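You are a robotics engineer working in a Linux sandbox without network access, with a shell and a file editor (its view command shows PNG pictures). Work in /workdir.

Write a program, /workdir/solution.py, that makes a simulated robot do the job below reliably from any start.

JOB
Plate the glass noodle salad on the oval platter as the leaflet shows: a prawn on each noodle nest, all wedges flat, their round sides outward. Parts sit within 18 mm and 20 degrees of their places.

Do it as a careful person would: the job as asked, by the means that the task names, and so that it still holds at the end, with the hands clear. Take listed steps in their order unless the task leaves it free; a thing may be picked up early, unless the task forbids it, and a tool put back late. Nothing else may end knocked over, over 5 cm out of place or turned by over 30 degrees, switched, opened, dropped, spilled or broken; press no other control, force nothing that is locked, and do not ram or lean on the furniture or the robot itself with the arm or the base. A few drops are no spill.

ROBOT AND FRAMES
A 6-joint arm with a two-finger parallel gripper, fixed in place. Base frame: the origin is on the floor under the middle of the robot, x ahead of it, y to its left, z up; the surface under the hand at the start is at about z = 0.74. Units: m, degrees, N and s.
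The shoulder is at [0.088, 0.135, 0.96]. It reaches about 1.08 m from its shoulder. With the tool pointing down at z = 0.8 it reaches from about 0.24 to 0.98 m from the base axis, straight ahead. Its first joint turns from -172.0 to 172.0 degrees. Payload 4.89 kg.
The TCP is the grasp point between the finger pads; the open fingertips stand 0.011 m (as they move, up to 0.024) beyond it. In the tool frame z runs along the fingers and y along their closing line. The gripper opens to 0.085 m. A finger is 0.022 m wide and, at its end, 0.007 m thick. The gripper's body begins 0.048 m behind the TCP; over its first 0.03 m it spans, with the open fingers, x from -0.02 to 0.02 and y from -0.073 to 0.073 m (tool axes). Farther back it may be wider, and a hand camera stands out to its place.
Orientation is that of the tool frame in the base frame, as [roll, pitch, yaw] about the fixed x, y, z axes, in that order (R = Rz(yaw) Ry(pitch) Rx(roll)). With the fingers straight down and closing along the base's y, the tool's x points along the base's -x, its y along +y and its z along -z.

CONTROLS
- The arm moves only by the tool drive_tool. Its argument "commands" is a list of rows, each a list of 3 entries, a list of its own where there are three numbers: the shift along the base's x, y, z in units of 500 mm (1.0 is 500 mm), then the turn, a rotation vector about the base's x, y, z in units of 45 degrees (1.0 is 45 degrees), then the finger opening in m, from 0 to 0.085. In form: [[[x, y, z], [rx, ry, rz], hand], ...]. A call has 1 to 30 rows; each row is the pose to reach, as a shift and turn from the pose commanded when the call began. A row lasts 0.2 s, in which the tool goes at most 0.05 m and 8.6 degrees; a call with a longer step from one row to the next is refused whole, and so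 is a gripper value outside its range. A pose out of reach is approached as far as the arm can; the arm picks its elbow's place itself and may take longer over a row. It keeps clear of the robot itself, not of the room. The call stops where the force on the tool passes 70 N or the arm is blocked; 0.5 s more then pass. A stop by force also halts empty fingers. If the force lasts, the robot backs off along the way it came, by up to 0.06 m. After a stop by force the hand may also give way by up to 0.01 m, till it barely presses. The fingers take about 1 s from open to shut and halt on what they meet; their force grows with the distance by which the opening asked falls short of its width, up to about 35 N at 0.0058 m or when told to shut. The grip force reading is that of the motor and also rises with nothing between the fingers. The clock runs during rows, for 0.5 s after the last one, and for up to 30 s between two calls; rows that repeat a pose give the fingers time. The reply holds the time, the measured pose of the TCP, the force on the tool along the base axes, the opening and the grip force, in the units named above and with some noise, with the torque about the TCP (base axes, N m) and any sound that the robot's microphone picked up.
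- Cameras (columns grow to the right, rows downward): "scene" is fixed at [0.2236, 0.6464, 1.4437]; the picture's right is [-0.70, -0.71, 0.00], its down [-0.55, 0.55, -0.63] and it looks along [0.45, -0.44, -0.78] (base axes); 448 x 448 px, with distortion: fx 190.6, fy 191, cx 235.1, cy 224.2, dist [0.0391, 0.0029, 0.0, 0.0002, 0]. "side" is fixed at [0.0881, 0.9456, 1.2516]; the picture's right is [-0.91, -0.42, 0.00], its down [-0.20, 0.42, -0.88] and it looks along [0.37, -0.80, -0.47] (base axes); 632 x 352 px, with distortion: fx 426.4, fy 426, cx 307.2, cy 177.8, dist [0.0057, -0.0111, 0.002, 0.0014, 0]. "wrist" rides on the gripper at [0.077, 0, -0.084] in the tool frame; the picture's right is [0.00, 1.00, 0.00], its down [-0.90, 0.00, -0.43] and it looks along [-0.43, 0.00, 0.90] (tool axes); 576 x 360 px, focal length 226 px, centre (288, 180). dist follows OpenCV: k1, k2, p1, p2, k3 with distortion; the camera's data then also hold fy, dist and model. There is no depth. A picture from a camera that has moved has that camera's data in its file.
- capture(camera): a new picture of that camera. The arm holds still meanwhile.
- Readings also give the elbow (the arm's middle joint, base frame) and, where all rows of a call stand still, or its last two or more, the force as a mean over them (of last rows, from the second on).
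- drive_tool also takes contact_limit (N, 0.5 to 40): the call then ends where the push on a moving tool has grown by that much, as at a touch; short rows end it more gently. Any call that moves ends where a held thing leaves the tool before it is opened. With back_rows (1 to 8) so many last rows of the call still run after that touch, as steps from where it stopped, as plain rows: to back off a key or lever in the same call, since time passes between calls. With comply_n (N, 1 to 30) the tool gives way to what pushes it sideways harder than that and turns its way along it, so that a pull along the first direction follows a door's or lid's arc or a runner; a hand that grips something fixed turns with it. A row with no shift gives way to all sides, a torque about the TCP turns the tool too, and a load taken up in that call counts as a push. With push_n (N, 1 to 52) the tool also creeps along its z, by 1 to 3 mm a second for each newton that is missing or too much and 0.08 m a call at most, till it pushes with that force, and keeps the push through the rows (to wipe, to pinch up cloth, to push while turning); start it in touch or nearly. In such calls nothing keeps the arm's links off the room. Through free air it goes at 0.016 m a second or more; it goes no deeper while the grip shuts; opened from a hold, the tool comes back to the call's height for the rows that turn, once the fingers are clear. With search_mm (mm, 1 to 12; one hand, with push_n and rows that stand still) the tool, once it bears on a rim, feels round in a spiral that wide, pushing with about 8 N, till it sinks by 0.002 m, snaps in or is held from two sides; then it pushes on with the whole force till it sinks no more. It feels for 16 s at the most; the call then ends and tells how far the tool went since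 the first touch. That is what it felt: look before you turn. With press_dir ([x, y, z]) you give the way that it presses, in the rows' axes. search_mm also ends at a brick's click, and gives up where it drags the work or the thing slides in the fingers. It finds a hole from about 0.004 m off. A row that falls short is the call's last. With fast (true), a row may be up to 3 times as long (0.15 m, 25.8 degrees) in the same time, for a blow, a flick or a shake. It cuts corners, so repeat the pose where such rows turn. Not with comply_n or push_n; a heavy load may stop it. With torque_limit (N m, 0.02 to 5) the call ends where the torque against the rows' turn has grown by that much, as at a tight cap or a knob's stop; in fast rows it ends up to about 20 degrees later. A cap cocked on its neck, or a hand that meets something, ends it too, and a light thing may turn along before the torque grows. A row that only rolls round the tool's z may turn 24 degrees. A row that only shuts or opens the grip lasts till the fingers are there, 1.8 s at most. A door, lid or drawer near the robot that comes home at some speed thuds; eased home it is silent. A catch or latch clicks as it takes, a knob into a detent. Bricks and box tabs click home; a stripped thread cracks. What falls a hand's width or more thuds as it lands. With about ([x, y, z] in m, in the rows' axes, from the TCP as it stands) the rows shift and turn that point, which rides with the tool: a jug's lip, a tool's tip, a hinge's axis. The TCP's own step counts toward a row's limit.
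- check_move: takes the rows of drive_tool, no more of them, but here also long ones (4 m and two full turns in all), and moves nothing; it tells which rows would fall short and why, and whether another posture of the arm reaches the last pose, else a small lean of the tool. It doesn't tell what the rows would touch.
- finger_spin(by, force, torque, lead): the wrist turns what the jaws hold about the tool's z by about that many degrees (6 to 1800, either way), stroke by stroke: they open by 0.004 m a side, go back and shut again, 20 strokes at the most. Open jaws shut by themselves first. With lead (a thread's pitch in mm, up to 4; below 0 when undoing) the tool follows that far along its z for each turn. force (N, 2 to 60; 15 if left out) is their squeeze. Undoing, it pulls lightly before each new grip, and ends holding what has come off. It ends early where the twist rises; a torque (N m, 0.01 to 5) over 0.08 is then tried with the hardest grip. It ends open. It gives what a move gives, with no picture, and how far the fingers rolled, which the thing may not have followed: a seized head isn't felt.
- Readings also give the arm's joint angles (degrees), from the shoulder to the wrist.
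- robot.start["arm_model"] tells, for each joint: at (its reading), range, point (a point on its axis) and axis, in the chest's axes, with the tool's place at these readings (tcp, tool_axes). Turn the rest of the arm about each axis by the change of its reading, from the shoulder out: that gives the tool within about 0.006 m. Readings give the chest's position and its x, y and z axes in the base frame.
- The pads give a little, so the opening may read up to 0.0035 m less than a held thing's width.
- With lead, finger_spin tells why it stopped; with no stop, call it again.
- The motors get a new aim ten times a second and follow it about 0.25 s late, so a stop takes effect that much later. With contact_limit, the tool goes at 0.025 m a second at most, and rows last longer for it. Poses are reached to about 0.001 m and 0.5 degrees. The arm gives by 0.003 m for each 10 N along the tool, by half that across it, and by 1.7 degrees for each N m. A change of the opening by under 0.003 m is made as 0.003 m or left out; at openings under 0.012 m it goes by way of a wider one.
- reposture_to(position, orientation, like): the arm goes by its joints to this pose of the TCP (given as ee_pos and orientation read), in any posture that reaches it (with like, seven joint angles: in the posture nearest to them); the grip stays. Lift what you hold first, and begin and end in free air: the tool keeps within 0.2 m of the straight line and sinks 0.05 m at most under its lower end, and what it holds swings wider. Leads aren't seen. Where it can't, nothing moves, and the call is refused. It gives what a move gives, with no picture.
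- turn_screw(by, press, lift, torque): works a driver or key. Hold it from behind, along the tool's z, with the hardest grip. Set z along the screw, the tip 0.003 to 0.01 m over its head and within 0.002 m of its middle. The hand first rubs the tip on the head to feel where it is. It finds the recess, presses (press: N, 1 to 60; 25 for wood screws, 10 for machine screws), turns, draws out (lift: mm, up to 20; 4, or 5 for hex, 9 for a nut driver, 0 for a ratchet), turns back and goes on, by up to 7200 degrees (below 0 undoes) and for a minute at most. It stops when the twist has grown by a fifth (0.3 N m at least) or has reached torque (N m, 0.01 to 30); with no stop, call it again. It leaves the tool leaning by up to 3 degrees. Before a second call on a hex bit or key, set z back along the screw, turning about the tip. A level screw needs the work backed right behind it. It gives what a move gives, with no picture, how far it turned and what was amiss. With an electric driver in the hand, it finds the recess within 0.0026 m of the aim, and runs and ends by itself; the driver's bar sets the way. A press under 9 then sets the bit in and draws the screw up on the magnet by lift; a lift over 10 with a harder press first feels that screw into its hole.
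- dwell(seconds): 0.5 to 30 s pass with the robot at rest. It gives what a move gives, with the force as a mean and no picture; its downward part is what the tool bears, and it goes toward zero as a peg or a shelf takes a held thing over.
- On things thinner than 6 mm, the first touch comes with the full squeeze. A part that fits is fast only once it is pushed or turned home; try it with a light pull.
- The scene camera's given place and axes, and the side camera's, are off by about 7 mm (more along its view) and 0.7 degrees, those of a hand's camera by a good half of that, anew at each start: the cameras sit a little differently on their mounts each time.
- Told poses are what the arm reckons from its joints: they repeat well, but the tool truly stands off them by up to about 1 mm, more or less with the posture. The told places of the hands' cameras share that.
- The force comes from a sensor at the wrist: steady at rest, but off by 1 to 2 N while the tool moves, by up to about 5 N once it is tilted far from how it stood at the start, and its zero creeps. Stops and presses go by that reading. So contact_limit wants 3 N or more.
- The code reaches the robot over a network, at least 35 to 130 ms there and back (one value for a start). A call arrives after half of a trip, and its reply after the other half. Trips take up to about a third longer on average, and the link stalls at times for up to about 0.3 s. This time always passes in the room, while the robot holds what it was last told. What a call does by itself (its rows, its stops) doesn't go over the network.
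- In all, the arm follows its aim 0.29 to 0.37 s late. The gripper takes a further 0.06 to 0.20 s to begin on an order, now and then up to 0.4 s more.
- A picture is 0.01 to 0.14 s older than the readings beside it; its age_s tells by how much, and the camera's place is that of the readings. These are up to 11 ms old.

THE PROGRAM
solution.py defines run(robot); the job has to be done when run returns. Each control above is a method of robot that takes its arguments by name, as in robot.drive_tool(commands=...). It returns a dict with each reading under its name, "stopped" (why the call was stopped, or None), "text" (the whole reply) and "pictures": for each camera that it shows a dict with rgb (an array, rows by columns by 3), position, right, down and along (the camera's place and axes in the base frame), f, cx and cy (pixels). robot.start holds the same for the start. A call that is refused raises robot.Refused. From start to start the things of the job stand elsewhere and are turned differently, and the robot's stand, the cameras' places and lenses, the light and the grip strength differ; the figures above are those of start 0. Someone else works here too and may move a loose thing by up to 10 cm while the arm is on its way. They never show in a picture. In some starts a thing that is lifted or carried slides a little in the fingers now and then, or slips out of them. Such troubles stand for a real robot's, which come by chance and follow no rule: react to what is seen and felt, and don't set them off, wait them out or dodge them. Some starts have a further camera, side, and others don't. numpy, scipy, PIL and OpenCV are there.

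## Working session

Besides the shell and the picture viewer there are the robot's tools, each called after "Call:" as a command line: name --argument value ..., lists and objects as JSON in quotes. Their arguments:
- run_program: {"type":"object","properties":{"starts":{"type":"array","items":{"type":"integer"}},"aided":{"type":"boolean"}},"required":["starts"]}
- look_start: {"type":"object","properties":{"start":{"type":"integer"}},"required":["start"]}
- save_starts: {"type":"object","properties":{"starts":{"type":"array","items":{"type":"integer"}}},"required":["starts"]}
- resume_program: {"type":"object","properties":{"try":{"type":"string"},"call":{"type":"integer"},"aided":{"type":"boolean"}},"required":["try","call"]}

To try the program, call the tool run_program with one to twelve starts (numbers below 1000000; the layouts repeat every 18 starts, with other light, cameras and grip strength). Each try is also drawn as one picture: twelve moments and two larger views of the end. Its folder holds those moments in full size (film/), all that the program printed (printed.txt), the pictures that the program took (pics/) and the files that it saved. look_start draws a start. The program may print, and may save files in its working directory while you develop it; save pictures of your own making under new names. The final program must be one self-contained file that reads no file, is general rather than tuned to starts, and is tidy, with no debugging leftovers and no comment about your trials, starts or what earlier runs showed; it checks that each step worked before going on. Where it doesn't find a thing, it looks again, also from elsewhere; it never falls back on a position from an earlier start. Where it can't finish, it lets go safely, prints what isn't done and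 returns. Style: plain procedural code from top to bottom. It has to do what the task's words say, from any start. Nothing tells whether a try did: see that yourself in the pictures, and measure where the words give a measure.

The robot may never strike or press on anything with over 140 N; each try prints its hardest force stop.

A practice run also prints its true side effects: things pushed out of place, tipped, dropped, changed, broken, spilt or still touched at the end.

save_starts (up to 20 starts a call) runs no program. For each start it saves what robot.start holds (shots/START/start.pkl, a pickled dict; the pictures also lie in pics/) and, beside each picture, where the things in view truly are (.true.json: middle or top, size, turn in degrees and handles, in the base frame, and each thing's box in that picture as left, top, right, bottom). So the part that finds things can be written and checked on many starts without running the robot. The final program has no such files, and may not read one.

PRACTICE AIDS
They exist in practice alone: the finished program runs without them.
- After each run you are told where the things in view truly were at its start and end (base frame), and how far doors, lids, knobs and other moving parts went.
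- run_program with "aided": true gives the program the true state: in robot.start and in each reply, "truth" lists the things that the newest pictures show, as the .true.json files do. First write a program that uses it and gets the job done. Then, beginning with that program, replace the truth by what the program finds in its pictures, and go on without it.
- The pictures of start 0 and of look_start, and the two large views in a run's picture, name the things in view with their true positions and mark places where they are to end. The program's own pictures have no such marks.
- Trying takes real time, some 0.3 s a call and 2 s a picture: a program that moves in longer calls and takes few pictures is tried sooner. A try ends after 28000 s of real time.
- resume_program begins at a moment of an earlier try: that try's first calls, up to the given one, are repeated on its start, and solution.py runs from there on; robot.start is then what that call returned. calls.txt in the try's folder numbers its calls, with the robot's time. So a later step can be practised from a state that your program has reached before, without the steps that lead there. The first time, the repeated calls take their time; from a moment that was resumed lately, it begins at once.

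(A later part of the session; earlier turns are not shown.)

```bash
cd /workdir && cat src/a_head.py src/f_arm.py src/g_survey.py
```

```text
"""Plate the glass noodle salad on the oval platter as the leaflet shows it.

The hand camera is calibrated on the platter's leaf, the table is mapped, and then each part is looked at from
near by, gripped gently, set on its place and checked there. Lengths are in metres, angles in degrees.
"""
from types import SimpleNamespace

import cv2
import numpy as np
from scipy import ndimage
from scipy.interpolate import CubicSpline
from scipy.optimize import least_squares, linprog
from scipy.spatial.transform import Rotation

# The leaflet's steps in their order: kind, place on the platter (x to the right, y to the far side) and turn.
# A wedge's own y points to its round side, a prawn's own x to the gap between its head and its tail.
RECIPE = [
    ("nest", -0.058, 0.0, 0), ("nest", 0.0, 0.0, 0), ("nest", 0.058, 0.0, 0),
    ("prawn", 0.058, 0.0, 80), ("prawn", 0.0, 0.0, 40), ("prawn", -0.058, 0.0, 0),
    ("onion", -0.078, 0.056, 0), ("onion", -0.026, 0.060, 0), ("onion", 0.026, 0.060, 0), ("onion", 0.078, 0.056, 0),
    ("tomato", -0.078, -0.056, 180), ("tomato", -0.026, -0.060, 180),
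    ("tomato", 0.026, -0.060, 180), ("tomato", 0.078, -0.056, 180),
    ("lime", 0.118, 0.022, -90), ("lime", 0.118, -0.022, -90),
    ("bowl", -0.115, 0.0, 0),
]
SIZE = {
    "nest": (0.052, 0.052, 0.026), "prawn": (0.039, 0.039, 0.013), "onion": (0.046, 0.021, 0.013),
    "tomato": (0.046, 0.025, 0.013), "lime": (0.038, 0.019, 0.013), "bowl": (0.050, 0.050, 0.024),
}
WEDGES = ("onion", "tomato", "lime")
ROUND = ("nest", "bowl")
LEAF = (0.142, 0.0885)
RIM = 1.22  # the platter's outer edge, in sizes of the leaf
LEAF_HEIGHT = 0.006
RIM_HEIGHT = 0.022
LEAFLET = (0.42, 0.30)
LEAFLET_LEAN = 30
BOARD_HEIGHT = 0.010
UP = np.array([0.0, 0.0, 1.0])
DOWN = np.diag([-1.0, 1.0, -1.0])


# ---------------------------------------------------------------- geometry

def turn(axis, angle):
    return Rotation.from_rotvec(np.multiply.outer(angle, unit(np.asarray(axis, float))), degrees=True).as_matrix()


def unit(v):
    return v / (np.linalg.norm(v, axis=-1, keepdims=True) + 1e-12)


def heading(v):
    return np.degrees(np.arctan2(v[1], v[0]))


def wrap(angle):
    return (angle + 180) % 360 - 180


def at_height(xy, z):
    xy = np.asarray(xy, float)[..., :2]
    return np.concatenate([xy, np.broadcast_to(z, xy.shape[:-1])[..., None]], -1)


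def grid(*axes):
    return np.stack(np.meshgrid(*axes, indexing="ij"), -1).reshape(-1, len(axes))


def ring(radius, z, count=36):
    t = np.linspace(0, 2 * np.pi, count + 1)
    return at_height(np.c_[radius * np.cos(t), radius * np.sin(t)], z)


def oval_size(points):
    """For points in the platter's frame, the size of the rounded oblong through them: 1 on the leaf's edge."""
    return (np.abs(points[..., :2] / LEAF) ** 2.97).sum(-1) ** (1 / 2.97)


def oval(size, count=120):
    rays = ring(1.0, 0.0, count)[:-1]
    return rays * size / oval_size(rays)[:, None]


def posed(pose, points):
    """Points given in the frame of a pose (p, R), in the base frame."""
    return np.asarray(points) @ pose.R.T + pose.p


def local(pose, points):
    return (points - pose.p) @ pose.R


def apart(a, b):
    return float(np.linalg.norm(a[:2] - b[:2]))


def tilt_of(R):
    """How far a frame's z is from the vertical, up or down."""
    return float(np.degrees(np.arccos(min(abs(R[2, 2]), 1.0))))


def angle_between(a, b):
    return float(np.degrees(Rotation.from_matrix(a @ b.T).magnitude()))


def shifted(pose, shift):
    return make_pose(pose.p + shift, pose.R)


def carried_along(pose, old, new):
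    """Where a pose ends up if it rides on a frame that goes from old to new."""
    return make_pose(posed(new, local(old, pose.p)), new.R @ old.R.T @ pose.R)


def make_pose(p, R, **more):
    return SimpleNamespace(p=np.asarray(p, float), R=np.asarray(R, float), **more)


# ---------------------------------------------------------------- the arm and the hand

OPEN = 0.085
CRUISE = 0.056  # fingers and what they hold travel this far over the table, above the plated parts
HIGH = 0.33  # and this far above the leaflet
COMPASS = ring(1.0, 0.0, 24)[:-1]
BALL = np.r_[COMPASS[::3], unit(COMPASS[::3] - UP), -UP[None]]


def tip_of(gap):
    """How far the fingertips stand beyond the TCP."""
    return np.interp(gap, [0.0, 0.025, 0.04, 0.055, 0.07, 0.085], [0.0241, 0.0237, 0.0227, 0.0201, 0.016, 0.0109])


def hand_points(gap):
    """Points on the fingers, the gripper's body and its camera, in the tool frame."""
    def jaws(xs, profile):
        return [[x, side * (gap / 2 + out), tip_of(gap) - back] for x in xs for out, back in profile for side in (-1, 1)]

    tips = jaws(np.linspace(-0.011, 0.011, 7), [(0, 0), (0.0035, 0), (0.0075, 0), (0.011, 0.002), (0.014, 0.004)])
    knuckles = jaws([-0.019, 0, 0.019], [(0.018, 0.039), (0.033, 0.045), (0.043, 0.07), (0.053, 0.095)])
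    return np.r_[tips, knuckles, ring(0.02, -0.048, 4), ring(0.04, -0.085, 8), ring(0.045, -0.14, 8),
                 grid([-0.06, 0.07, 0.105], [-0.018, 0.018], [-0.12, -0.072])]


def wrist_of(world, pose):
    """The wrist's place from the shoulder, and the first joint's angle."""
    wrist = pose.p - 0.242 * pose.R[:, 2] - world.shoulder
    return wrist, heading(wrist) - np.degrees(np.arcsin(0.134 / max(np.hypot(*wrist[:2]), 0.134)))


def arm_points(world, pose):
    """Points on the wrist and the forearm, or None where the arm does not reach the pose."""
    wrist, swing = wrist_of(world, pose)
    side, along = turn(UP, swing)[:, 1], pose.R[:, 2]
    bend = wrist + 0.1 * unit(np.cross(side, along))
    forearm_end = bend - 0.134 * side
    span = np.linalg.norm(forearm_end)
    roll = np.degrees(np.arctan2(side @ pose.R[:, 0], side @ pose.R[:, 1]))
    if not (0.157 < span < 0.808 and abs(roll) < 166 and np.hypot(*wrist[:2]) > 0.14):
        return None
    lift = np.degrees(np.arccos((0.425 ** 2 + span ** 2 - 0.392 ** 2) / (2 * 0.425 * span)))
    elbow = turn(side, -lift) @ unit(forearm_end) * 0.425
    middles = np.r_[[wrist + 0.06 * along, wrist, bend, bend - 0.067 * side], np.linspace(forearm_end, elbow, 6)]
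    return (world.shoulder + middles[:, None] + 0.06 * BALL).reshape(-1, 3)


def parts_height(parts, points, margin):
    height = np.zeros(len(points))
    for part in parts:
        near = np.flatnonzero(np.abs(points[:, :2] - part.p[:2]).max(1) < 0.035 + margin)
        if len(near):
            body = posed(part, BODY[part.kind])
            over = near[(points[near] @ COMPASS.T < (body @ COMPASS.T).max(0) + margin).all(1)]
            height[over] = np.maximum(height[over], body[:, 2].max())
    return height


def headroom(world, pose, points, parts, margin=0.0015):
    """How far points on the tool stay above everything; negative where they don't, or the pose is out of reach."""
    arm = arm_points(world, pose)
    if arm is None or (arm[:, 2] < np.maximum(furniture(world, arm, 0.02), world.table.p[2] + 0.04)).any():
        return -1.0
    points = posed(pose, points)
    floors = [support(world, points, margin), furniture(world, points, 0.012), parts_height(parts, points, margin)]
    return float((points[:, 2] - np.max(floors, axis=0)).min())


def tool_pose(world):
    return make_pose(world.state["ee_pos"], Rotation.from_euler("xyz", world.state["orientation"], degrees=True).as_matrix())


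def yaw_and_lean(world, pose):
    """The tool's turn about the vertical, counted so that the last joint stays in its range, and its lean."""
    _, _, z, w = Rotation.from_matrix(pose.R @ DOWN).as_quat()
    swing = wrist_of(world, pose)[1]
    yaw = swing + wrap(np.degrees(2 * np.arctan2(z, w)) - swing)
    return yaw, Rotation.from_matrix(turn(UP, -yaw) @ pose.R @ DOWN).as_rotvec()


def line(world, start, goal, step=0.04, twist=7.0):
    """Poses from start to goal, at most that many metres and degrees apart."""
    (yaw0, lean0), (yaw1, lean1) = yaw_and_lean(world, start), yaw_and_lean(world, goal)
    angle = abs(yaw1 - yaw0) + np.degrees(np.linalg.norm(lean1 - lean0))
    count = int(max(np.linalg.norm(goal.p - start.p) / step, angle / twist)) + 1
    return [make_pose(start.p + s * (goal.p - start.p),
                      turn(UP, yaw0 + s * (yaw1 - yaw0)) @ Rotation.from_rotvec(lean0 + s * (lean1 - lean0)).as_matrix() @ DOWN)
            for s in np.arange(1, count + 1) / count]


def through(world, corners, step=0.04, twist=7.0):
    return [pose for a, b in zip(corners, corners[1:]) for pose in line(world, a, b, step, twist)]


def route(world, start, goal, points, parts):
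    """The corners of the shortest free way between two poses in the air, or None."""
    low, high = max(start.p[2], goal.p[2]), world.table.p[2] + HIGH
    ways = [[]]
    for z in (low, max(low, high)):
        raised = [make_pose(at_height(pose.p, z), pose.R) for pose in (start, goal)]
        spots = at_height(posed(world.table, grid([-0.1, 0.0, 0.1], np.arange(-0.45, 0.5, 0.15), [0])), z)
        ways += [raised] + [[make_pose(spot, R)] for spot in spots for R in (start.R, goal.R)]
        ways += [[make_pose(spot, start.R), make_pose(spot, goal.R)] for spot in spots]
        ways += [[raised[0], make_pose(spot, start.R), make_pose(spot, goal.R), raised[1]] for spot in spots[7:14]]
    ways = [[start] + way + [goal] for way in ways]
    ways.sort(key=lambda way: sum(np.linalg.norm(b.p - a.p) + 0.001 for a, b in zip(way, way[1:])))
    need = min(0.006, max(headroom(world, start, points, parts, 0.005), 0.0))
    for way in ways:
        if all(headroom(world, pose, points, parts, 0.005) >= need for pose in through(world, way, 0.025, 10)):
            return way
    return None


def rows_to(world, poses):
    here = tool_pose(world)
    return [[((pose.p - here.p) / 0.5).tolist(),
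             (Rotation.from_matrix(pose.R @ here.R.T).as_rotvec(degrees=True) / 45).tolist(), float(world.gap)]
            for pose in poses]


def drive(world, poses, **options):
    """Go through poses, one to a row; tells whether the last was reached."""
    for first in range(0, len(poses), 24):
        some = poses[first:first + 24]
        world.state = world.robot.drive_tool(commands=rows_to(world, some), **options)
        here = tool_pose(world)
        if world.state["stopped"] or np.linalg.norm(here.p - some[-1].p) > 0.006 or angle_between(here.R, some[-1].R) > 3:
            trace("short", world.state["stopped"], world.state["ee_pos"], world.state["force"], world.state["finger_gap"], world.state["grip_force"], world.state["time"], (some[-1].p - here.p), world.state["joint angles"], [l for l in world.state["text"].split("\n") if "sound" in l or "hear" in l])
            return False
    return True


def move(world, goal, step=0.04, **options):
    return drive(world, line(world, tool_pose(world), goal, step), **options)


def travel(world, goal, load=np.zeros((0, 3)), step=0.04, twist=7.0):
    """Go to a pose in the air by a free way; load holds points on what is carried, in the tool frame."""
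    way = route(world, tool_pose(world), goal, np.r_[hand_points(world.gap), load], world.parts)
    return way is not None and drive(world, through(world, way, step, twist))


def set_fingers(world, *gaps):
    world.gap = gaps[-1]
    world.state = world.robot.drive_tool(commands=[[[0, 0, 0], [0, 0, 0], float(gap)] for gap in gaps])


def feel_to(world, goal):
    """Go to a pose slowly, ending at the first light touch; gives how far short of it the tool stopped."""
    way = goal.p - tool_pose(world).p
    near = shifted(goal, -unit(way) * min(0.016, np.linalg.norm(way)))
    drive(world, line(world, tool_pose(world), near, 0.005) + line(world, near, goal, 0.002), contact_limit=4)
    return float((goal.p - tool_pose(world).p) @ unit(way))


def snap(world):
    return world.robot.capture(camera="wrist")["pictures"]["wrist"]


def look(world):
    return develop(make_view(snap(world), world.mount), world.white)


# ---------------------------------------------------------------- looking round

def camera_over(point, z, yaw):
    """The upright tool pose at height z whose camera is over the point."""
    R = turn(UP, yaw) @ DOWN
    return make_pose(at_height(point - 0.077 * R[:, 0], z), R)


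def find_platter(world):
    """Bring the hand over the platter and give its rough pose, or None."""
    start = world.robot.start
    level = at_height([0.3, 0.15], 0.74 + LEAF_HEIGHT)
    z = level[2] + HIGH
    guess = spot_platter([make_view(picture) for picture in start["pictures"].values()], level, 0.8, 0.02)
    here = tool_pose(world)
    move(world, make_pose(at_height(here.p, z), here.R))
    hunches = [] if guess is None else [guess.p]
    for spot in hunches + [turn(UP, azimuth) @ [0.55, 0, level[2]] for azimuth in (25, 50, 0)]:
        move(world, camera_over(spot - 0.05 * unit(at_height(spot, 0.0)), z, heading(spot)))
        views = [make_view(snap(world))]
        rough = spot_platter(views, spot, 0.4, 0.02)
        if rough is not None:
            return spot_platter(views, rough.p, 0.04, 0.005)
    return None


def calibrate(world, platter):
    """Measure the platter, the hand camera's mount and the rim's white by pictures all round and a touch on the leaf."""
    pictures = []
    for height, yaws in ((HIGH, (0, 80, 140)), (0.15, (140, 50, -40, -140)), (HIGH, (-140, -80))):
        for yaw in heading(platter.p) - 12 + np.array(yaws):
            move(world, camera_over(platter.p - 0.04 * turn(UP, yaw)[:, 0], platter.p[2] + height, yaw))
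            pictures.append(snap(world))
    platter, mount, _ = fit_leaf(pictures, platter, np.zeros(6), True)
    set_fingers(world, 0.0)
    on_leaf = make_pose(platter.p + tip_of(0.0) * UP, turn(UP, heading(platter.p)) @ DOWN)
    move(world, shifted(on_leaf, 0.1 * UP))
    move(world, shifted(on_leaf, 0.025 * UP))
    drive(world, line(world, tool_pose(world), shifted(on_leaf, -0.02 * UP), 0.002), contact_limit=4)
    trace("touch", world.state["ee_pos"], world.state["force"], world.state["stopped"])
    if world.state["stopped"]:
        platter.p[2] = world.state["ee_pos"][2] - tip_of(0.0)
    move(world, shifted(on_leaf, 0.15 * UP))
    set_fingers(world, OPEN)
    world.platter, world.mount, agreeing = fit_leaf(pictures, platter, mount, True)
    views = [make_view(picture, world.mount) for picture in pictures]
    world.white = rim_white(views, world.platter)
    world.views = [develop(view, world.white) for view in views]
    trace("calibrated", world.platter.p, heading(world.platter.R[:, 0]), world.mount * 1e3, agreeing)
    return agreeing > 200


def sweep(world):
    """Pictures of the whole table from above."""
    views = []
    for row, x in enumerate((world.near + 0.07, 0.0, 0.16)):
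        for y in (0.35, 0.0, -0.35)[::(-1) ** row]:
            spot = posed(world.table, [x, y, 0.0])
            yaws = heading(world.table.R[:, 0]) + np.array([0, 15, -15])
            poses = [camera_over(spot * [pull, pull, 1], spot[2] + HIGH, yaw) for pull in (1, 0.92, 0.84) for yaw in yaws]
            pose = next((pose for pose in poses if headroom(world, pose, hand_points(OPEN), []) > 0.01), None)
            if pose is not None and travel(world, pose):
                views.append(look(world))
    return views


def take_stock(world, views):
    """Replace what is known of the parts off the platter by the surest that the views show."""
    found = find_parts(world, views, world.table.p, 0.7)
    world.parts = [part for part in world.parts if on_platter(world, part)]
    world.hints = []
    for part in found:
        if not any(clashes(part, other) for other in world.parts):
            wanted = sum(step[0] == part.kind for step in RECIPE) - sum(other.kind == part.kind for other in world.parts)
            (world.parts if wanted > 0 else world.hints).append(part)
    trace_parts("stock", world.parts)


def survey(world):
    """Find the platter, map the table and find the parts; tells whether that worked."""
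    platter = find_platter(world)
    if platter is None or not calibrate(world, platter):
        return False
    map_table(world)
    map_leaflet(world)
    world.views += sweep(world)
    map_table(world)
    map_leaflet(world)
    map_boards_and_cloth(world)
    if world.platter.R[:, 1] @ world.table.R[:, 0] < 0:
        world.platter.R = turn(UP, 180) @ world.platter.R
    take_stock(world, world.views)
    return True


def on_platter(world, part):
    return oval_size(local(world.platter, part.p)) < 1.05


def viewpoints(world, point, standoff, liked):
    """Pairs of tool poses from which the point is seen straight down and from the side, the handiest first."""
    options = []
    for yaw, pitch, extra in grid(np.arange(0, 360, 20), [0, 15, -15, 30, -30], [0.0, 0.05, 0.16]):
        R = turn(UP, heading(-liked[:, 0]) + yaw) @ turn([0, 1, 0], pitch) @ DOWN
        options.append((abs(wrap(yaw)) / 60 + abs(pitch) / 10 + 60 * extra, R, standoff + extra))
    for _, R, distance in sorted(options, key=lambda option: option[0]):
        pair = [make_pose(point - R @ offset, R) for offset in ([0.04 + 0.3 * distance, 0, distance + 0.01], [0, 0, distance])]
        pair = [aloft(world, pose, hand_points(OPEN)) for pose in pair]
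        if all(headroom(world, pose, hand_points(OPEN), world.parts, 0.005) > 0.008 for pose in pair):
            yield pair


def aloft(world, pose, points):
    """The pose, raised as far as the points on the tool need to be at travelling height."""
    return shifted(pose, max(world.table.p[2] + CRUISE - posed(pose, points)[:, 2].min(), 0.0) * UP)


def inspect(world, point, standoff=0.065, liked=None):
    """Look at a point from two places and bring what is known of the parts round it up to date."""
    if world.gap != OPEN:
        set_fingers(world, OPEN)
    pairs = viewpoints(world, point, standoff, tool_pose(world).R if liked is None else liked)
    for pair, _ in zip(pairs, range(6)):
        views = [look(world) for pose in pair if travel(world, pose)]
        if len(views) == 2:
            break
    else:
        return False
    radius = 0.02 + 0.8 * standoff

    def in_view(part, rule):
        return apart(part.p, point) < radius and rule(in_sight(world, view, part.p) for view in views)

    found = find_parts(world, views, point, radius, [part for part in world.parts if in_view(part, all)])
    trace_look(world, point, views, found)

    def covered(part):
        return any(rides_on(other, part) for other in found + world.parts)

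    def glimpsed(part):
        return part.sure > 1 and any(other.kind == part.kind and apart(other.p, part.p) < 0.004 for other in found)

    kept = [part for part in world.parts if covered(part) or glimpsed(part) or not in_view(part, all) or apart(part.p, point) > 0.075]
    for part in found:
        rivals = [other for other in kept if clashes(part, other)]
        if part.sure > 1 and in_view(part, any) and (not rivals or in_view(part, all) and not covered(part)):
            kept = [other for other in kept if not clashes(part, other)] + [part]
    world.parts = kept
    return True


def follow_platter(world):
    """Check in a new picture where the platter is; tells whether it has moved, and with it what lies on it."""
    old, picture = world.platter, snap(world)
    new, _, agreeing = fit_leaf([picture], old, world.mount, False)
    trace("platter", (new.p - old.p) * 1e3, angle_between(new.R, old.R), agreeing)
    rough = spot_platter([make_view(picture, world.mount)], old.p, 0.13, 0.007) if agreeing < 25 else None
    if rough is not None:
        rough.R = rough.R if rough.R[:, 0] @ old.R[:, 0] > 0 else turn(UP, 180) @ rough.R
        new, _, agreeing = fit_leaf([picture], rough, world.mount, False)
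    if agreeing < 25 or (apart(new.p, old.p) < 0.004 and angle_between(new.R, old.R) < 2.5):
        return False
    for part in [part for part in world.parts if on_platter(world, part)]:
        vars(part).update(vars(carried_along(part, old, new)))
    world.platter = new
    return True
```

```bash
cd /workdir && cat src/h_grasp.py
```

```text
# ---------------------------------------------------------------- planning a move

# By kind: the heights over a part's underside at which the pads bear on it, and those to which the tips may go.
BEARING = {"nest": (0.010, 0.018), "prawn": (0.004, 0.010), "bowl": (0.012, 0.024)}
TIP_HEIGHTS = {"nest": (0.005, 0.008, 0.0115), "prawn": (0.002, 0.004), "bowl": (0.007, 0.0115)}
WEDGE_TIP_HEIGHTS = (0.0025, 0.005, 0.008, 0.0107)
# Soft food is dented when the jaws are sent more than a millimetre under its width, so they close by small steps.
GRIP_STEP = 0.0004
# By kind: the grip force that is enough, and how far under the part's width the jaws are sent at first and at most.
SQUEEZE = {"nest": (0.9, 0.0008, 0.006), "prawn": (0.8, 0.0, 0.006), "bowl": (10.0, 0.003, 0.006)}
WEDGE_SQUEEZE = (0.8, 0.0004, 0.004)


def resting(part):
    """A part's frame with z up as it lies, and its body in that frame."""
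    return make_pose(part.p, part.R @ part.stance.T), BODY[part.kind] @ part.stance.T


def is_standing(part):
    return tilt_of(part.stance) > 45


def closing_ways(part):
    """Directions in which the fingers may close on a part, in its resting frame, each with its cost."""
    if part.kind in ROUND:
        return [(angle, 0.0) for angle in range(0, 360, 15)]
    if part.kind == "prawn":
        return [(angle, abs(np.sin(np.radians(angle))) * 1.5) for angle in range(0, 360, 15)]
    return [(0, 0.0), (180, 0.0)] + ([] if is_standing(part) else [(90, 5.0), (-90, 5.0)])


def grasps(world, part, roll):
    """Ways to hold a part, as tool poses in its resting frame, the best first; roll leans the pads against its sides."""
    frame, body = resting(part)
    bottom, top = body[:, 2].min(), body[:, 2].max()
    low, high = BEARING.get(part.kind, (0.0, top - bottom))
    tip_heights = TIP_HEIGHTS.get(part.kind, WEDGE_TIP_HEIGHTS)
    if is_standing(part):
        low, tip_heights = high - 0.011, (high - 0.011, high - 0.008)
    now = yaw_and_lean(world, tool_pose(world))[0]
    options = []
    for angle, way_cost in closing_ways(part):
        spin = turn(UP, angle)
        spots = body @ spin
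        sides = [spots[sign * spots[:, 1] > (sign * spots[:, 1]).max() - 0.0003].mean(0) for sign in (-1, 1)]
        width, middle = np.ptp(spots[:, 1]), np.mean(sides, axis=0)
        bearings = np.array([[[side[0], side[1], bottom + z] for z in np.linspace(low, high, 27)] for side in sides])
        twist = abs(yaw_and_lean(world, make_pose(frame.p, frame.R @ spin @ DOWN))[0] - now)
        for pitch, height, offset in grid([0, 12, -12, 24, -24, 35, -35], tip_heights, np.arange(-0.012, 0.0121, 0.004)):
            R = turn([1, 0, 0], roll) @ turn([0, 1, 0], pitch) @ DOWN
            tip = np.array([middle[0] + offset, middle[1], bottom + height + 0.011 * abs(R[2, 0])])
            on_pad = (bearings - tip) @ R
            overlap = ((np.abs(on_pad[..., 0]) < 0.0085) & (on_pad[..., 2] < 0)).mean(1).min() * (high - low)
            if overlap > 0.0019:
                cost = way_cost + abs(pitch) / 8 + 150 * abs(offset) + 0.012 / overlap + 40 * height + twist / 200
                options.append(make_pose(spin @ (tip - tip_of(width) * R[:, 2]), spin @ R, width=width, cost=cost))
    return sorted(options, key=lambda grasp: grasp.cost)


def tool_at(frame, grasp):
    return make_pose(posed(frame, grasp.p), frame.R @ grasp.R)


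def away_from(pose):
    """The way up along which the pads slide past what is between them."""
    return unit(UP - pose.R[2, 1] * pose.R[:, 1])


def access(world, pose, width, load, parts, gaps):
    """The widest of the gaps with which the fingers get to the pose and away again, or None."""
    if (headroom(world, pose, hand_points(width), parts) < 0.0004
            or headroom(world, aloft(world, pose, np.r_[hand_points(width), load]), load, parts) < 0.004):
        return None
    for gap in gaps:
        if all(headroom(world, shifted(pose, back * away_from(pose)), hand_points(gap), parts) > 0.0004
               for back in (0.0, 0.01, 0.04)):
            return gap
    return None


def release_at(world, part, grasp, goals):
    """The first of the goals at which a part held so can be let go, and the fingers' gap for that; or None."""
    load, others = local(grasp, resting(part)[1]), all_but(world, part)
    for goal in goals:
        gap = access(world, tool_at(goal, grasp), grasp.width, load, others, grasp.width + np.array([0.008, 0.005]))
        if gap is not None:
            return goal, gap
    return None


def plan_move(world, part, goals, roll=0):
    """The best way to bring a part's resting frame to one of the goals, or None."""
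    frame, body = resting(part)
    best = None
    for grasp in grasps(world, part, roll) if goals else ():
        if best is not None and grasp.cost > best.cost:
            break
        pick = tool_at(frame, grasp)
        gaps = grasp.width + np.array([0.013, 0.009, 0.006])
        entry_gap = access(world, pick, grasp.width, local(grasp, body), all_but(world, part), gaps)
        failures = sum(abs(pick.R[:, 1] @ old.R[:, 1]) > 0.9 for old in failures_at(world, part))
        if entry_gap is None or failures > 1:
            continue
        snug = headroom(world, pick, hand_points(entry_gap), []) < 0.0018
        cost = grasp.cost + 200 * (gaps[0] - entry_gap) + snug + 3 * failures
        release = release_at(world, part, grasp, [goal for goal in goals if best is None or cost + goal.cost < best.cost])
        if release is not None:
            best = SimpleNamespace(part=part, grasp=grasp, pick=pick, entry_gap=entry_gap, snug=snug,
                                   goal=release[0], exit_gap=release[1], cost=cost + release[0].cost)
    return best


def plan_push(world, part):
    """Tool poses by which one pad tips a standing wedge over its far edge, and the fingers' gap; or None."""
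    frame, body = resting(part)
    _, half, top = body.max(0)
    edge, touch = np.array([0, half, -top]), np.array([0, -half, 0.4 * top])
    arc = edge + turn([-1, 0, 0], np.arange(0, 61, 6)) @ (touch - edge)
    onward = np.outer(np.arange(0.002, 0.0141, 0.002), [0, 1, 0])
    tips = np.r_[touch + [[0, -0.003, 0.025], [0, -0.003, 0]], arc, arc[-1] + onward]
    lying = edge + (body - edge) @ turn([1, 0, 0], 90)
    others = all_but(world, part)
    for gap, fall, spin in grid([0.06, OPEN], [0, 180], [0, 180]):
        way = make_pose(frame.p, frame.R @ turn(UP, fall))
        fallen = posed(way, np.r_[lying, lying + onward[-1]])
        level = np.ptp(support(world, fallen, 0.003)) < 0.001 and local(world.table, fallen)[:, 0].min() > world.near + 0.015
        poses = [make_pose(posed(way, tip + [0, gap / 2, tip_of(gap)]), way.R @ turn(UP, spin) @ DOWN) for tip in tips]
        if level and has_room(world, fallen, others) and all(headroom(world, pose, hand_points(gap), others) > 0.001 for pose in poses):
            return poses, gap
    return None


def failures_at(world, part):
    """The tool poses from which a part lying about here has not come along."""
    return [pick for pick in world.failed if apart(pick.p, part.p) < 0.025]


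def all_but(world, part):
    return [other for other in world.parts if other is not part and not rides_on(other, part)]


def has_room(world, body, parts):
    """Whether a body can be set there without landing on anything but its support."""
    return (body[:, 2].min() > parts_height(parts, body, 0.0005).max() - 0.002
            and not furniture(world, body, 0.012).any())


def usable(world, part, goals):
    """The goals that have room for a part, the best first."""
    frame, body = resting(part)
    goals = [goal for goal in goals if has_room(world, posed(goal, body), all_but(world, part))]
    return sorted(goals, key=lambda goal: goal.cost + angle_between(goal.R, frame.R) / 360)


def place_of(world, step):
    """The pose that a step of the recipe asks for; a prawn goes on the very middle of its nest."""
    kind, x, y, yaw = step
    p = posed(world.platter, [x, y, SIZE[kind][2] / 2 + (kind == "prawn") * SIZE["nest"][2]])
    for part in world.parts:
        if kind == "prawn" and part.kind == "nest" and apart(part.p, p) < 0.012:
            p = at_height(part.p, p[2])
    return make_pose(p, world.platter.R @ turn(UP, yaw))


def final_goals(world, part, step):
    """Poses for a part's resting frame at its place: any turn for a round part, and a little aside if need be."""
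    if step is None or is_standing(part):
        return []
    place = place_of(world, step)
    yaws = range(0, 360, 15) if part.kind in ROUND else [0]
    outward = unit(at_height(place.p - world.platter.p, 0.0))
    shifts = [(0.0, 0 * UP)] + [(500 * way, way * turn(UP, angle) @ outward)
                                for way in (0.003, 0.006) for angle in range(0, 360, 90)]
    return usable(world, part, [make_pose(place.p + shift + 0.0005 * UP, place.R @ turn(UP, yaw), cost=cost)
                                for cost, shift in shifts for yaw in yaws])


def staging_goals(world, part):
    """Poses on free flat spots in easy reach, from which a part can be gripped anew."""
    spots = posed(world.table, grid(np.arange(world.near + 0.07, 0.15, 0.02), np.arange(-0.45, 0.45, 0.02), [0.0]))
    around = np.r_[ring(0.0, 0.0, 1), ring(0.025, 0.0, 12), ring(0.05, 0.0, 16)]
    others = all_but(world, part)
    free = []
    for spot in sorted(spots, key=lambda spot: apart(spot, part.p)):
        points = spot + around
        levels = support(world, points)
        if (0.42 < np.hypot(*spot[:2]) < 0.78 and np.ptp(levels) < 1e-4 and oval_size(local(world.platter, spot)) > RIM
                and not parts_height(others, points, 0.015).any() and not furniture(world, points, 0.08).any()
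                and all(apart(spot, other) > 0.07 for other in free)):
            free.append(at_height(spot, levels[0]))
        if len(free) == 3:
            break
    rise = 0.0005 - resting(part)[1][:, 2].min()
    return usable(world, part, [make_pose(spot + rise * UP, turn(UP, yaw), cost=apart(spot, part.p))
                                for spot in free for yaw in range(0, 360, 30)])
```

```bash
cd /workdir && cat src/i_main.py
```

```text
# ---------------------------------------------------------------- moving a part

def grip_forces(world):
    """Up to three readings of the grip force; single ones may be far off."""
    yield world.state["grip_force"]
    for _ in range(2):
        world.state = world.robot.dwell(seconds=0.5)
        yield world.state["grip_force"]


def grip(world, part, width):
    """Close on a part by small steps until it is held just firmly enough, more firmly if it has slipped before."""
    enough, first, most = SQUEEZE.get(part.kind, WEDGE_SQUEEZE)
    enough *= 1.5 if failures_at(world, part) else 1.0
    forces = []
    for gap in width - np.arange(first, most, GRIP_STEP):
        if world.gap < gap + 0.0032:
            set_fingers(world, gap + 0.0036)
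        set_fingers(world, gap)
        forces.append(np.median(list(grip_forces(world))))
        trace("grip", round(world.gap, 4), world.state["finger_gap"], [forces[-1]])
        if forces[-1] >= enough or len(forces) > 2 and min(forces[-2:]) >= 0.45 * enough:
            return True
    return forces[-1] >= 0.35


def load_of(plan):
    """Points on the held part, in the tool frame."""
    return local(plan.grasp, resting(plan.part)[1])


def lifted(world, plan, pose):
    """The tool's pose raised until it and the held part are at travelling height."""
    return aloft(world, pose, np.r_[hand_points(world.gap), load_of(plan)])


def still_held(world, plan):
    """Whether the part is still between the fingers, by the grip force or, as that may be faint, by sight."""
    if any(force > 0.35 for force in grip_forces(world)):
        trace_held(world, plan, None)
        return True
    kind, views = plan.part.kind, [look(world)]
    frame = carried_along(make_pose(0 * UP, np.eye(3)), plan.grasp, tool_pose(world))
    spread = [0.0015, 0.0015, 0.001] + 3 * [0 if kind in ROUND else 2]
    seen = refine(views, OUTLINE[kind, is_standing(plan.part)], make_pose(frame.p, frame.R @ plan.part.stance), spread)
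    trace_held(world, plan, shape_fit(views, kind, seen))
    return shape_fit(views, kind, seen) > 1


def persist(motion):
    """Make a motion, and take it up again after a stop that was not a touch; tells whether it got to its end."""
    return any(motion() for _ in range(3))


def withdraw(world, gap):
    """Open the fingers and draw them up to travelling height."""
    if world.gap < gap:
        set_fingers(world, gap)
    here = tool_pose(world)
    clear = shifted(here, 0.025 * away_from(here))
    top = aloft(world, clear, hand_points(gap))
    if not drive(world, through(world, [here, clear, top], 0.012)):
        move(world, top, 0.012)


def reach_down(world, pose, gap):
    """Bring the fingers, opened to a gap, to just above a pose; tells whether they got there."""
    set_fingers(world, gap)
    entry = shifted(pose, 0.025 * away_from(pose))
    return travel(world, aloft(world, entry, hand_points(gap))) and feel_to(world, entry) < 0.004


def tip_over(world, poses, gap):
    """Push a standing wedge over with one pad."""
    if reach_down(world, poses[1], gap) and feel_to(world, poses[1]) < 0.003:
        drive(world, poses[2:], contact_limit=4)
    withdraw(world, gap)


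def pick_up(world, plan):
    """Grip a part and lift it to travelling height; tells whether it came along.

    Where the fingertips have little room under them, they feel for the surface and stay just clear of it.
    """
    part = plan.part
    if reach_down(world, plan.pick, plan.entry_gap):
        feel_to(world, shifted(plan.pick, -0.0025 * plan.snug * UP))
        if plan.snug or world.state["stopped"]:
            move(world, shifted(tool_pose(world), 0.0013 * UP))
    rise = tool_pose(world).p[2] - plan.pick.p[2]
    trace("down", world.state["stopped"], (tool_pose(world).p - plan.pick.p) * 1e3, world.state["force"])
    if np.linalg.norm(tool_pose(world).p - plan.pick.p) > 0.005 or not grip(world, part, plan.grasp.width):
        withdraw(world, plan.entry_gap)
        return False
    plan.grasp.p = plan.grasp.p + rise * resting(part)[0].R[2]
    world.held = plan
    top = lifted(world, plan, tool_pose(world))
    if persist(lambda: move(world, top, 0.012)) and still_held(world, plan):
        world.parts = all_but(world, part)
        return True
    give_up_hold(world)
    return False


def carry(world, plan, step):
    """Take the held part over its goal, and on to a new one if the platter has moved; tells whether it got there."""
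    pace = (0.015, 4.0) if plan.part.kind == "bowl" else (0.03, 7.0)
    for _ in range(3):
        over = lifted(world, plan, tool_at(plan.goal, plan.grasp))
        if not (persist(lambda: travel(world, over, load_of(plan), *pace)) and still_held(world, plan)):
            return False
        if not (on_platter(world, plan.goal) and follow_platter(world)):
            return True
        release = (release_at(world, plan.part, plan.grasp, final_goals(world, plan.part, step))
                   or release_at(world, plan.part, plan.grasp, staging_goals(world, plan.part)))
        if release is None:
            return False
        plan.goal, plan.exit_gap = release
    return False


def put_down(world, pose, gap):
    """Lower the held part until the tool is at the pose or meets something, and let go."""
    persist(lambda: feel_to(world, pose) < 0.002 or "force" in (world.state["stopped"] or ""))
    trace("placed", (tool_pose(world).p - pose.p) * 1e3, world.state["stopped"], world.state["force"], world.state["grip_force"])
    withdraw(world, gap)
    world.held = None


def give_up_hold(world):
    """Set down right here whatever may still be between the fingers."""
    if world.held is not None:
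        here = tool_pose(world)
        points = posed(here, np.r_[hand_points(world.gap), load_of(world.held)])
        floor = np.maximum(support(world, points), parts_height(world.parts, points, 0.002))
        put_down(world, shifted(here, (0.001 - (points[:, 2] - floor).min()) * UP), world.gap + 0.005)


def choose_plan(world, part, step):
    """A move straight to the place of the step if there is one, else to a free spot on the table."""
    plan = plan_move(world, part, final_goals(world, part, step))
    for roll in (0, 7, -7, 14, -14):
        plan = plan or plan_move(world, part, staging_goals(world, part), roll)
    return plan


def known(world, kind, point, radius):
    return [part for part in world.parts if part.kind == kind and apart(part.p, point) < radius]


def deliver(world, plan, step):
    """Carry the held part to its goal and set it down; tells whether it is then seen there."""
    if not carry(world, plan, step):
        give_up_hold(world)
        return False
    part, goal = plan.part, plan.goal
    put_down(world, tool_at(goal, plan.grasp), plan.exit_gap)
    world.parts.append(make_pose(goal.p, goal.R @ part.stance, kind=part.kind, stance=part.stance, sure=0.0))
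    inspect(world, goal.p)
    return bool(known(world, part.kind, goal.p, 0.03))


def look_back(world, part):
    """Look along the way by which a part was carried until it turns up."""
    count = len(known(world, part.kind, part.p, np.inf))
    end = at_height(tool_pose(world).p, part.p[2])
    for spot in np.linspace(end, part.p, int(apart(part.p, end) / 0.1) + 2):
        inspect(world, spot, 0.09)
        if len(known(world, part.kind, part.p, np.inf)) > count:
            return


def transfer(world, part, step):
    """Look at a part from near by, and move it toward the place of the step or, with no step, aside."""
    plan = choose_plan(world, part, step)
    inspect(world, part.p, liked=plan and plan.pick.R)
    seen = known(world, part.kind, part.p, 0.015)
    if not seen:
        print(f"The {part.kind} is not where it seemed to be.")
        inspect(world, part.p, 0.2)
        return
    part = seen[0]
    if step and fits(world, part, step):
        return
    push = plan_push(world, part) if step and is_standing(part) else None
    if push is not None:
        trace("push", push[1], push[0][1].p, push[0][-1].p)
        tip_over(world, *push)
        inspect(world, part.p)
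        return
    plan = choose_plan(world, part, step)
    trace_plan(part, plan)
    if plan is None:
        world.stuck.append(part)
        world.failed.clear()
    elif not pick_up(world, plan):
        print(f"The {part.kind} did not come up.")
        world.failed.append(plan.pick)
        inspect(world, part.p)
    elif not deliver(world, plan, step):
        print(f"The {part.kind} did not get to its place.")
        world.failed.append(plan.pick)
        look_back(world, part)


# ---------------------------------------------------------------- the job

LENIENT = 1.6
MOST_TRIES = 9


def fits(world, part, step, slack=1.0):
    """Whether a part lies as a step of the recipe asks."""
    place = place_of(world, step)
    turned = 0 if part.kind in ROUND else abs(wrap(heading(part.R[:, 0]) - heading(place.R[:, 0])))
    return (part.kind == step[0] and apart(part.p, place.p) < 0.008 * slack and abs(part.p[2] - place.p[2]) < 0.007
            and turned < 10 * slack and tilt_of(part.R) < 11 * slack)


def is_done(world, step):
    """Whether a step is done; less is asked of it once it has been tried a few times."""
    return any(part.sure > 0 and fits(world, part, step, 1.0 if world.tries[step] < 3 else LENIENT) for part in world.parts)


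def is_plated(world, part, steps):
    return any(fits(world, part, step, LENIENT) for step in steps)


def spare_parts(world, step):
    """The parts that are free for a step, the nearest first and those that could not be gripped last."""
    other_steps = [other for other in RECIPE if other != step]
    spare = [part for part in world.parts if part.kind == step[0] and not is_plated(world, part, other_steps)]
    place = place_of(world, step)
    return sorted(spare, key=lambda part: apart(part.p, place.p) + sum(apart(part.p, old.p) < 0.01 for old in world.stuck))


def search(world, step):
    """Look for a missing part: at its place, over the whole table, at doubtful sightings, and from lower down."""
    print(f"Looking for another {step[0]}.")
    inspect(world, place_of(world, step).p, 0.09, turn(UP, 90) @ tool_pose(world).R)
    if spare_parts(world, step):
        return
    take_stock(world, sweep(world))
    hints = [(part.p, 0.065) for part in world.hints if part.kind == step[0]][:4]
    spots = posed(world.table, grid(np.arange(world.near + 0.08, 0.45, 0.14), np.arange(-0.5, 0.6, 0.2), [0.015]))
    for point, standoff in hints + [(spot, 0.15) for spot in spots if np.hypot(*spot[:2]) < 1.05]:
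        if spare_parts(world, step):
            return
        inspect(world, point, standoff, turn(UP, heading(point)) @ DOWN)


def in_the_way(world, part, step):
    """What has to go first: a stray part at the step's place, or the nearest neighbour of a part out of reach."""
    if plan_move(world, part, final_goals(world, part, step)):
        return None
    loose = [other for other in world.parts if other is not part and not any(rides_on(top, other) for top in world.parts)]
    near = [other for other in loose if apart(other.p, place_of(world, step).p) < 0.06 and not is_plated(world, other, RECIPE)]
    if not near and any(apart(part.p, old.p) < 0.01 for old in world.stuck):
        near = sorted((other for other in loose if apart(other.p, part.p) < 0.07), key=lambda other: apart(other.p, part.p))
    return next((other for other in near if choose_plan(world, other, None)), None)


def attempt(world, step):
    """One try at a step of the recipe."""
    world.tries[step] += 1
    trace("step", step, world.tries[step], world.state["time"])
    if not spare_parts(world, step):
        search(world, step)
    spare = spare_parts(world, step)
    if not spare:
        world.tries[step] += MOST_TRIES // 2
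    elif not is_done(world, step):
        obstacle = in_the_way(world, spare[0], step)
        transfer(world, *((spare[0], step) if obstacle is None else (obstacle, None)))


def plate(world):
    """Work through the recipe and look the platter over, again while something is amiss."""
    for _ in range(4):
        for step in RECIPE:
            while not is_done(world, step) and world.tries[step] < MOST_TRIES:
                attempt(world, step)
        for x, y in grid([-0.09, 0.0, 0.09], [-0.035, 0.035]):
            inspect(world, posed(world.platter, [x, y, 0.015]), 0.08, turn(UP, heading(world.platter.p)) @ DOWN)
        if all(is_done(world, step) or world.tries[step] >= MOST_TRIES for step in RECIPE):
            return


def run(robot):
    world = SimpleNamespace(
        robot=robot, state=robot.start, gap=OPEN, held=None,
        shoulder=np.array(robot.start["chest position"]) + [0.06, 0, 0], leaflet=None, cloth=None, boards=[],
        parts=[], hints=[], failed=[], stuck=[], tries=dict.fromkeys(RECIPE, 0))
    trace_start(world)
    if not survey(world):
        print("Not done: the platter was not found.")
        return
    trace_world(world)
    plate(world)
    travel(world, camera_over(world.platter.p * [0.8, 0.8, 1], world.table.p[2] + HIGH, heading(world.platter.p)))
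    trace_end(world)
    for step in RECIPE:
        if not is_done(world, step):
            print(f"Not done: the {step[0]} at ({step[1]}, {step[2]}) on the platter.")
```

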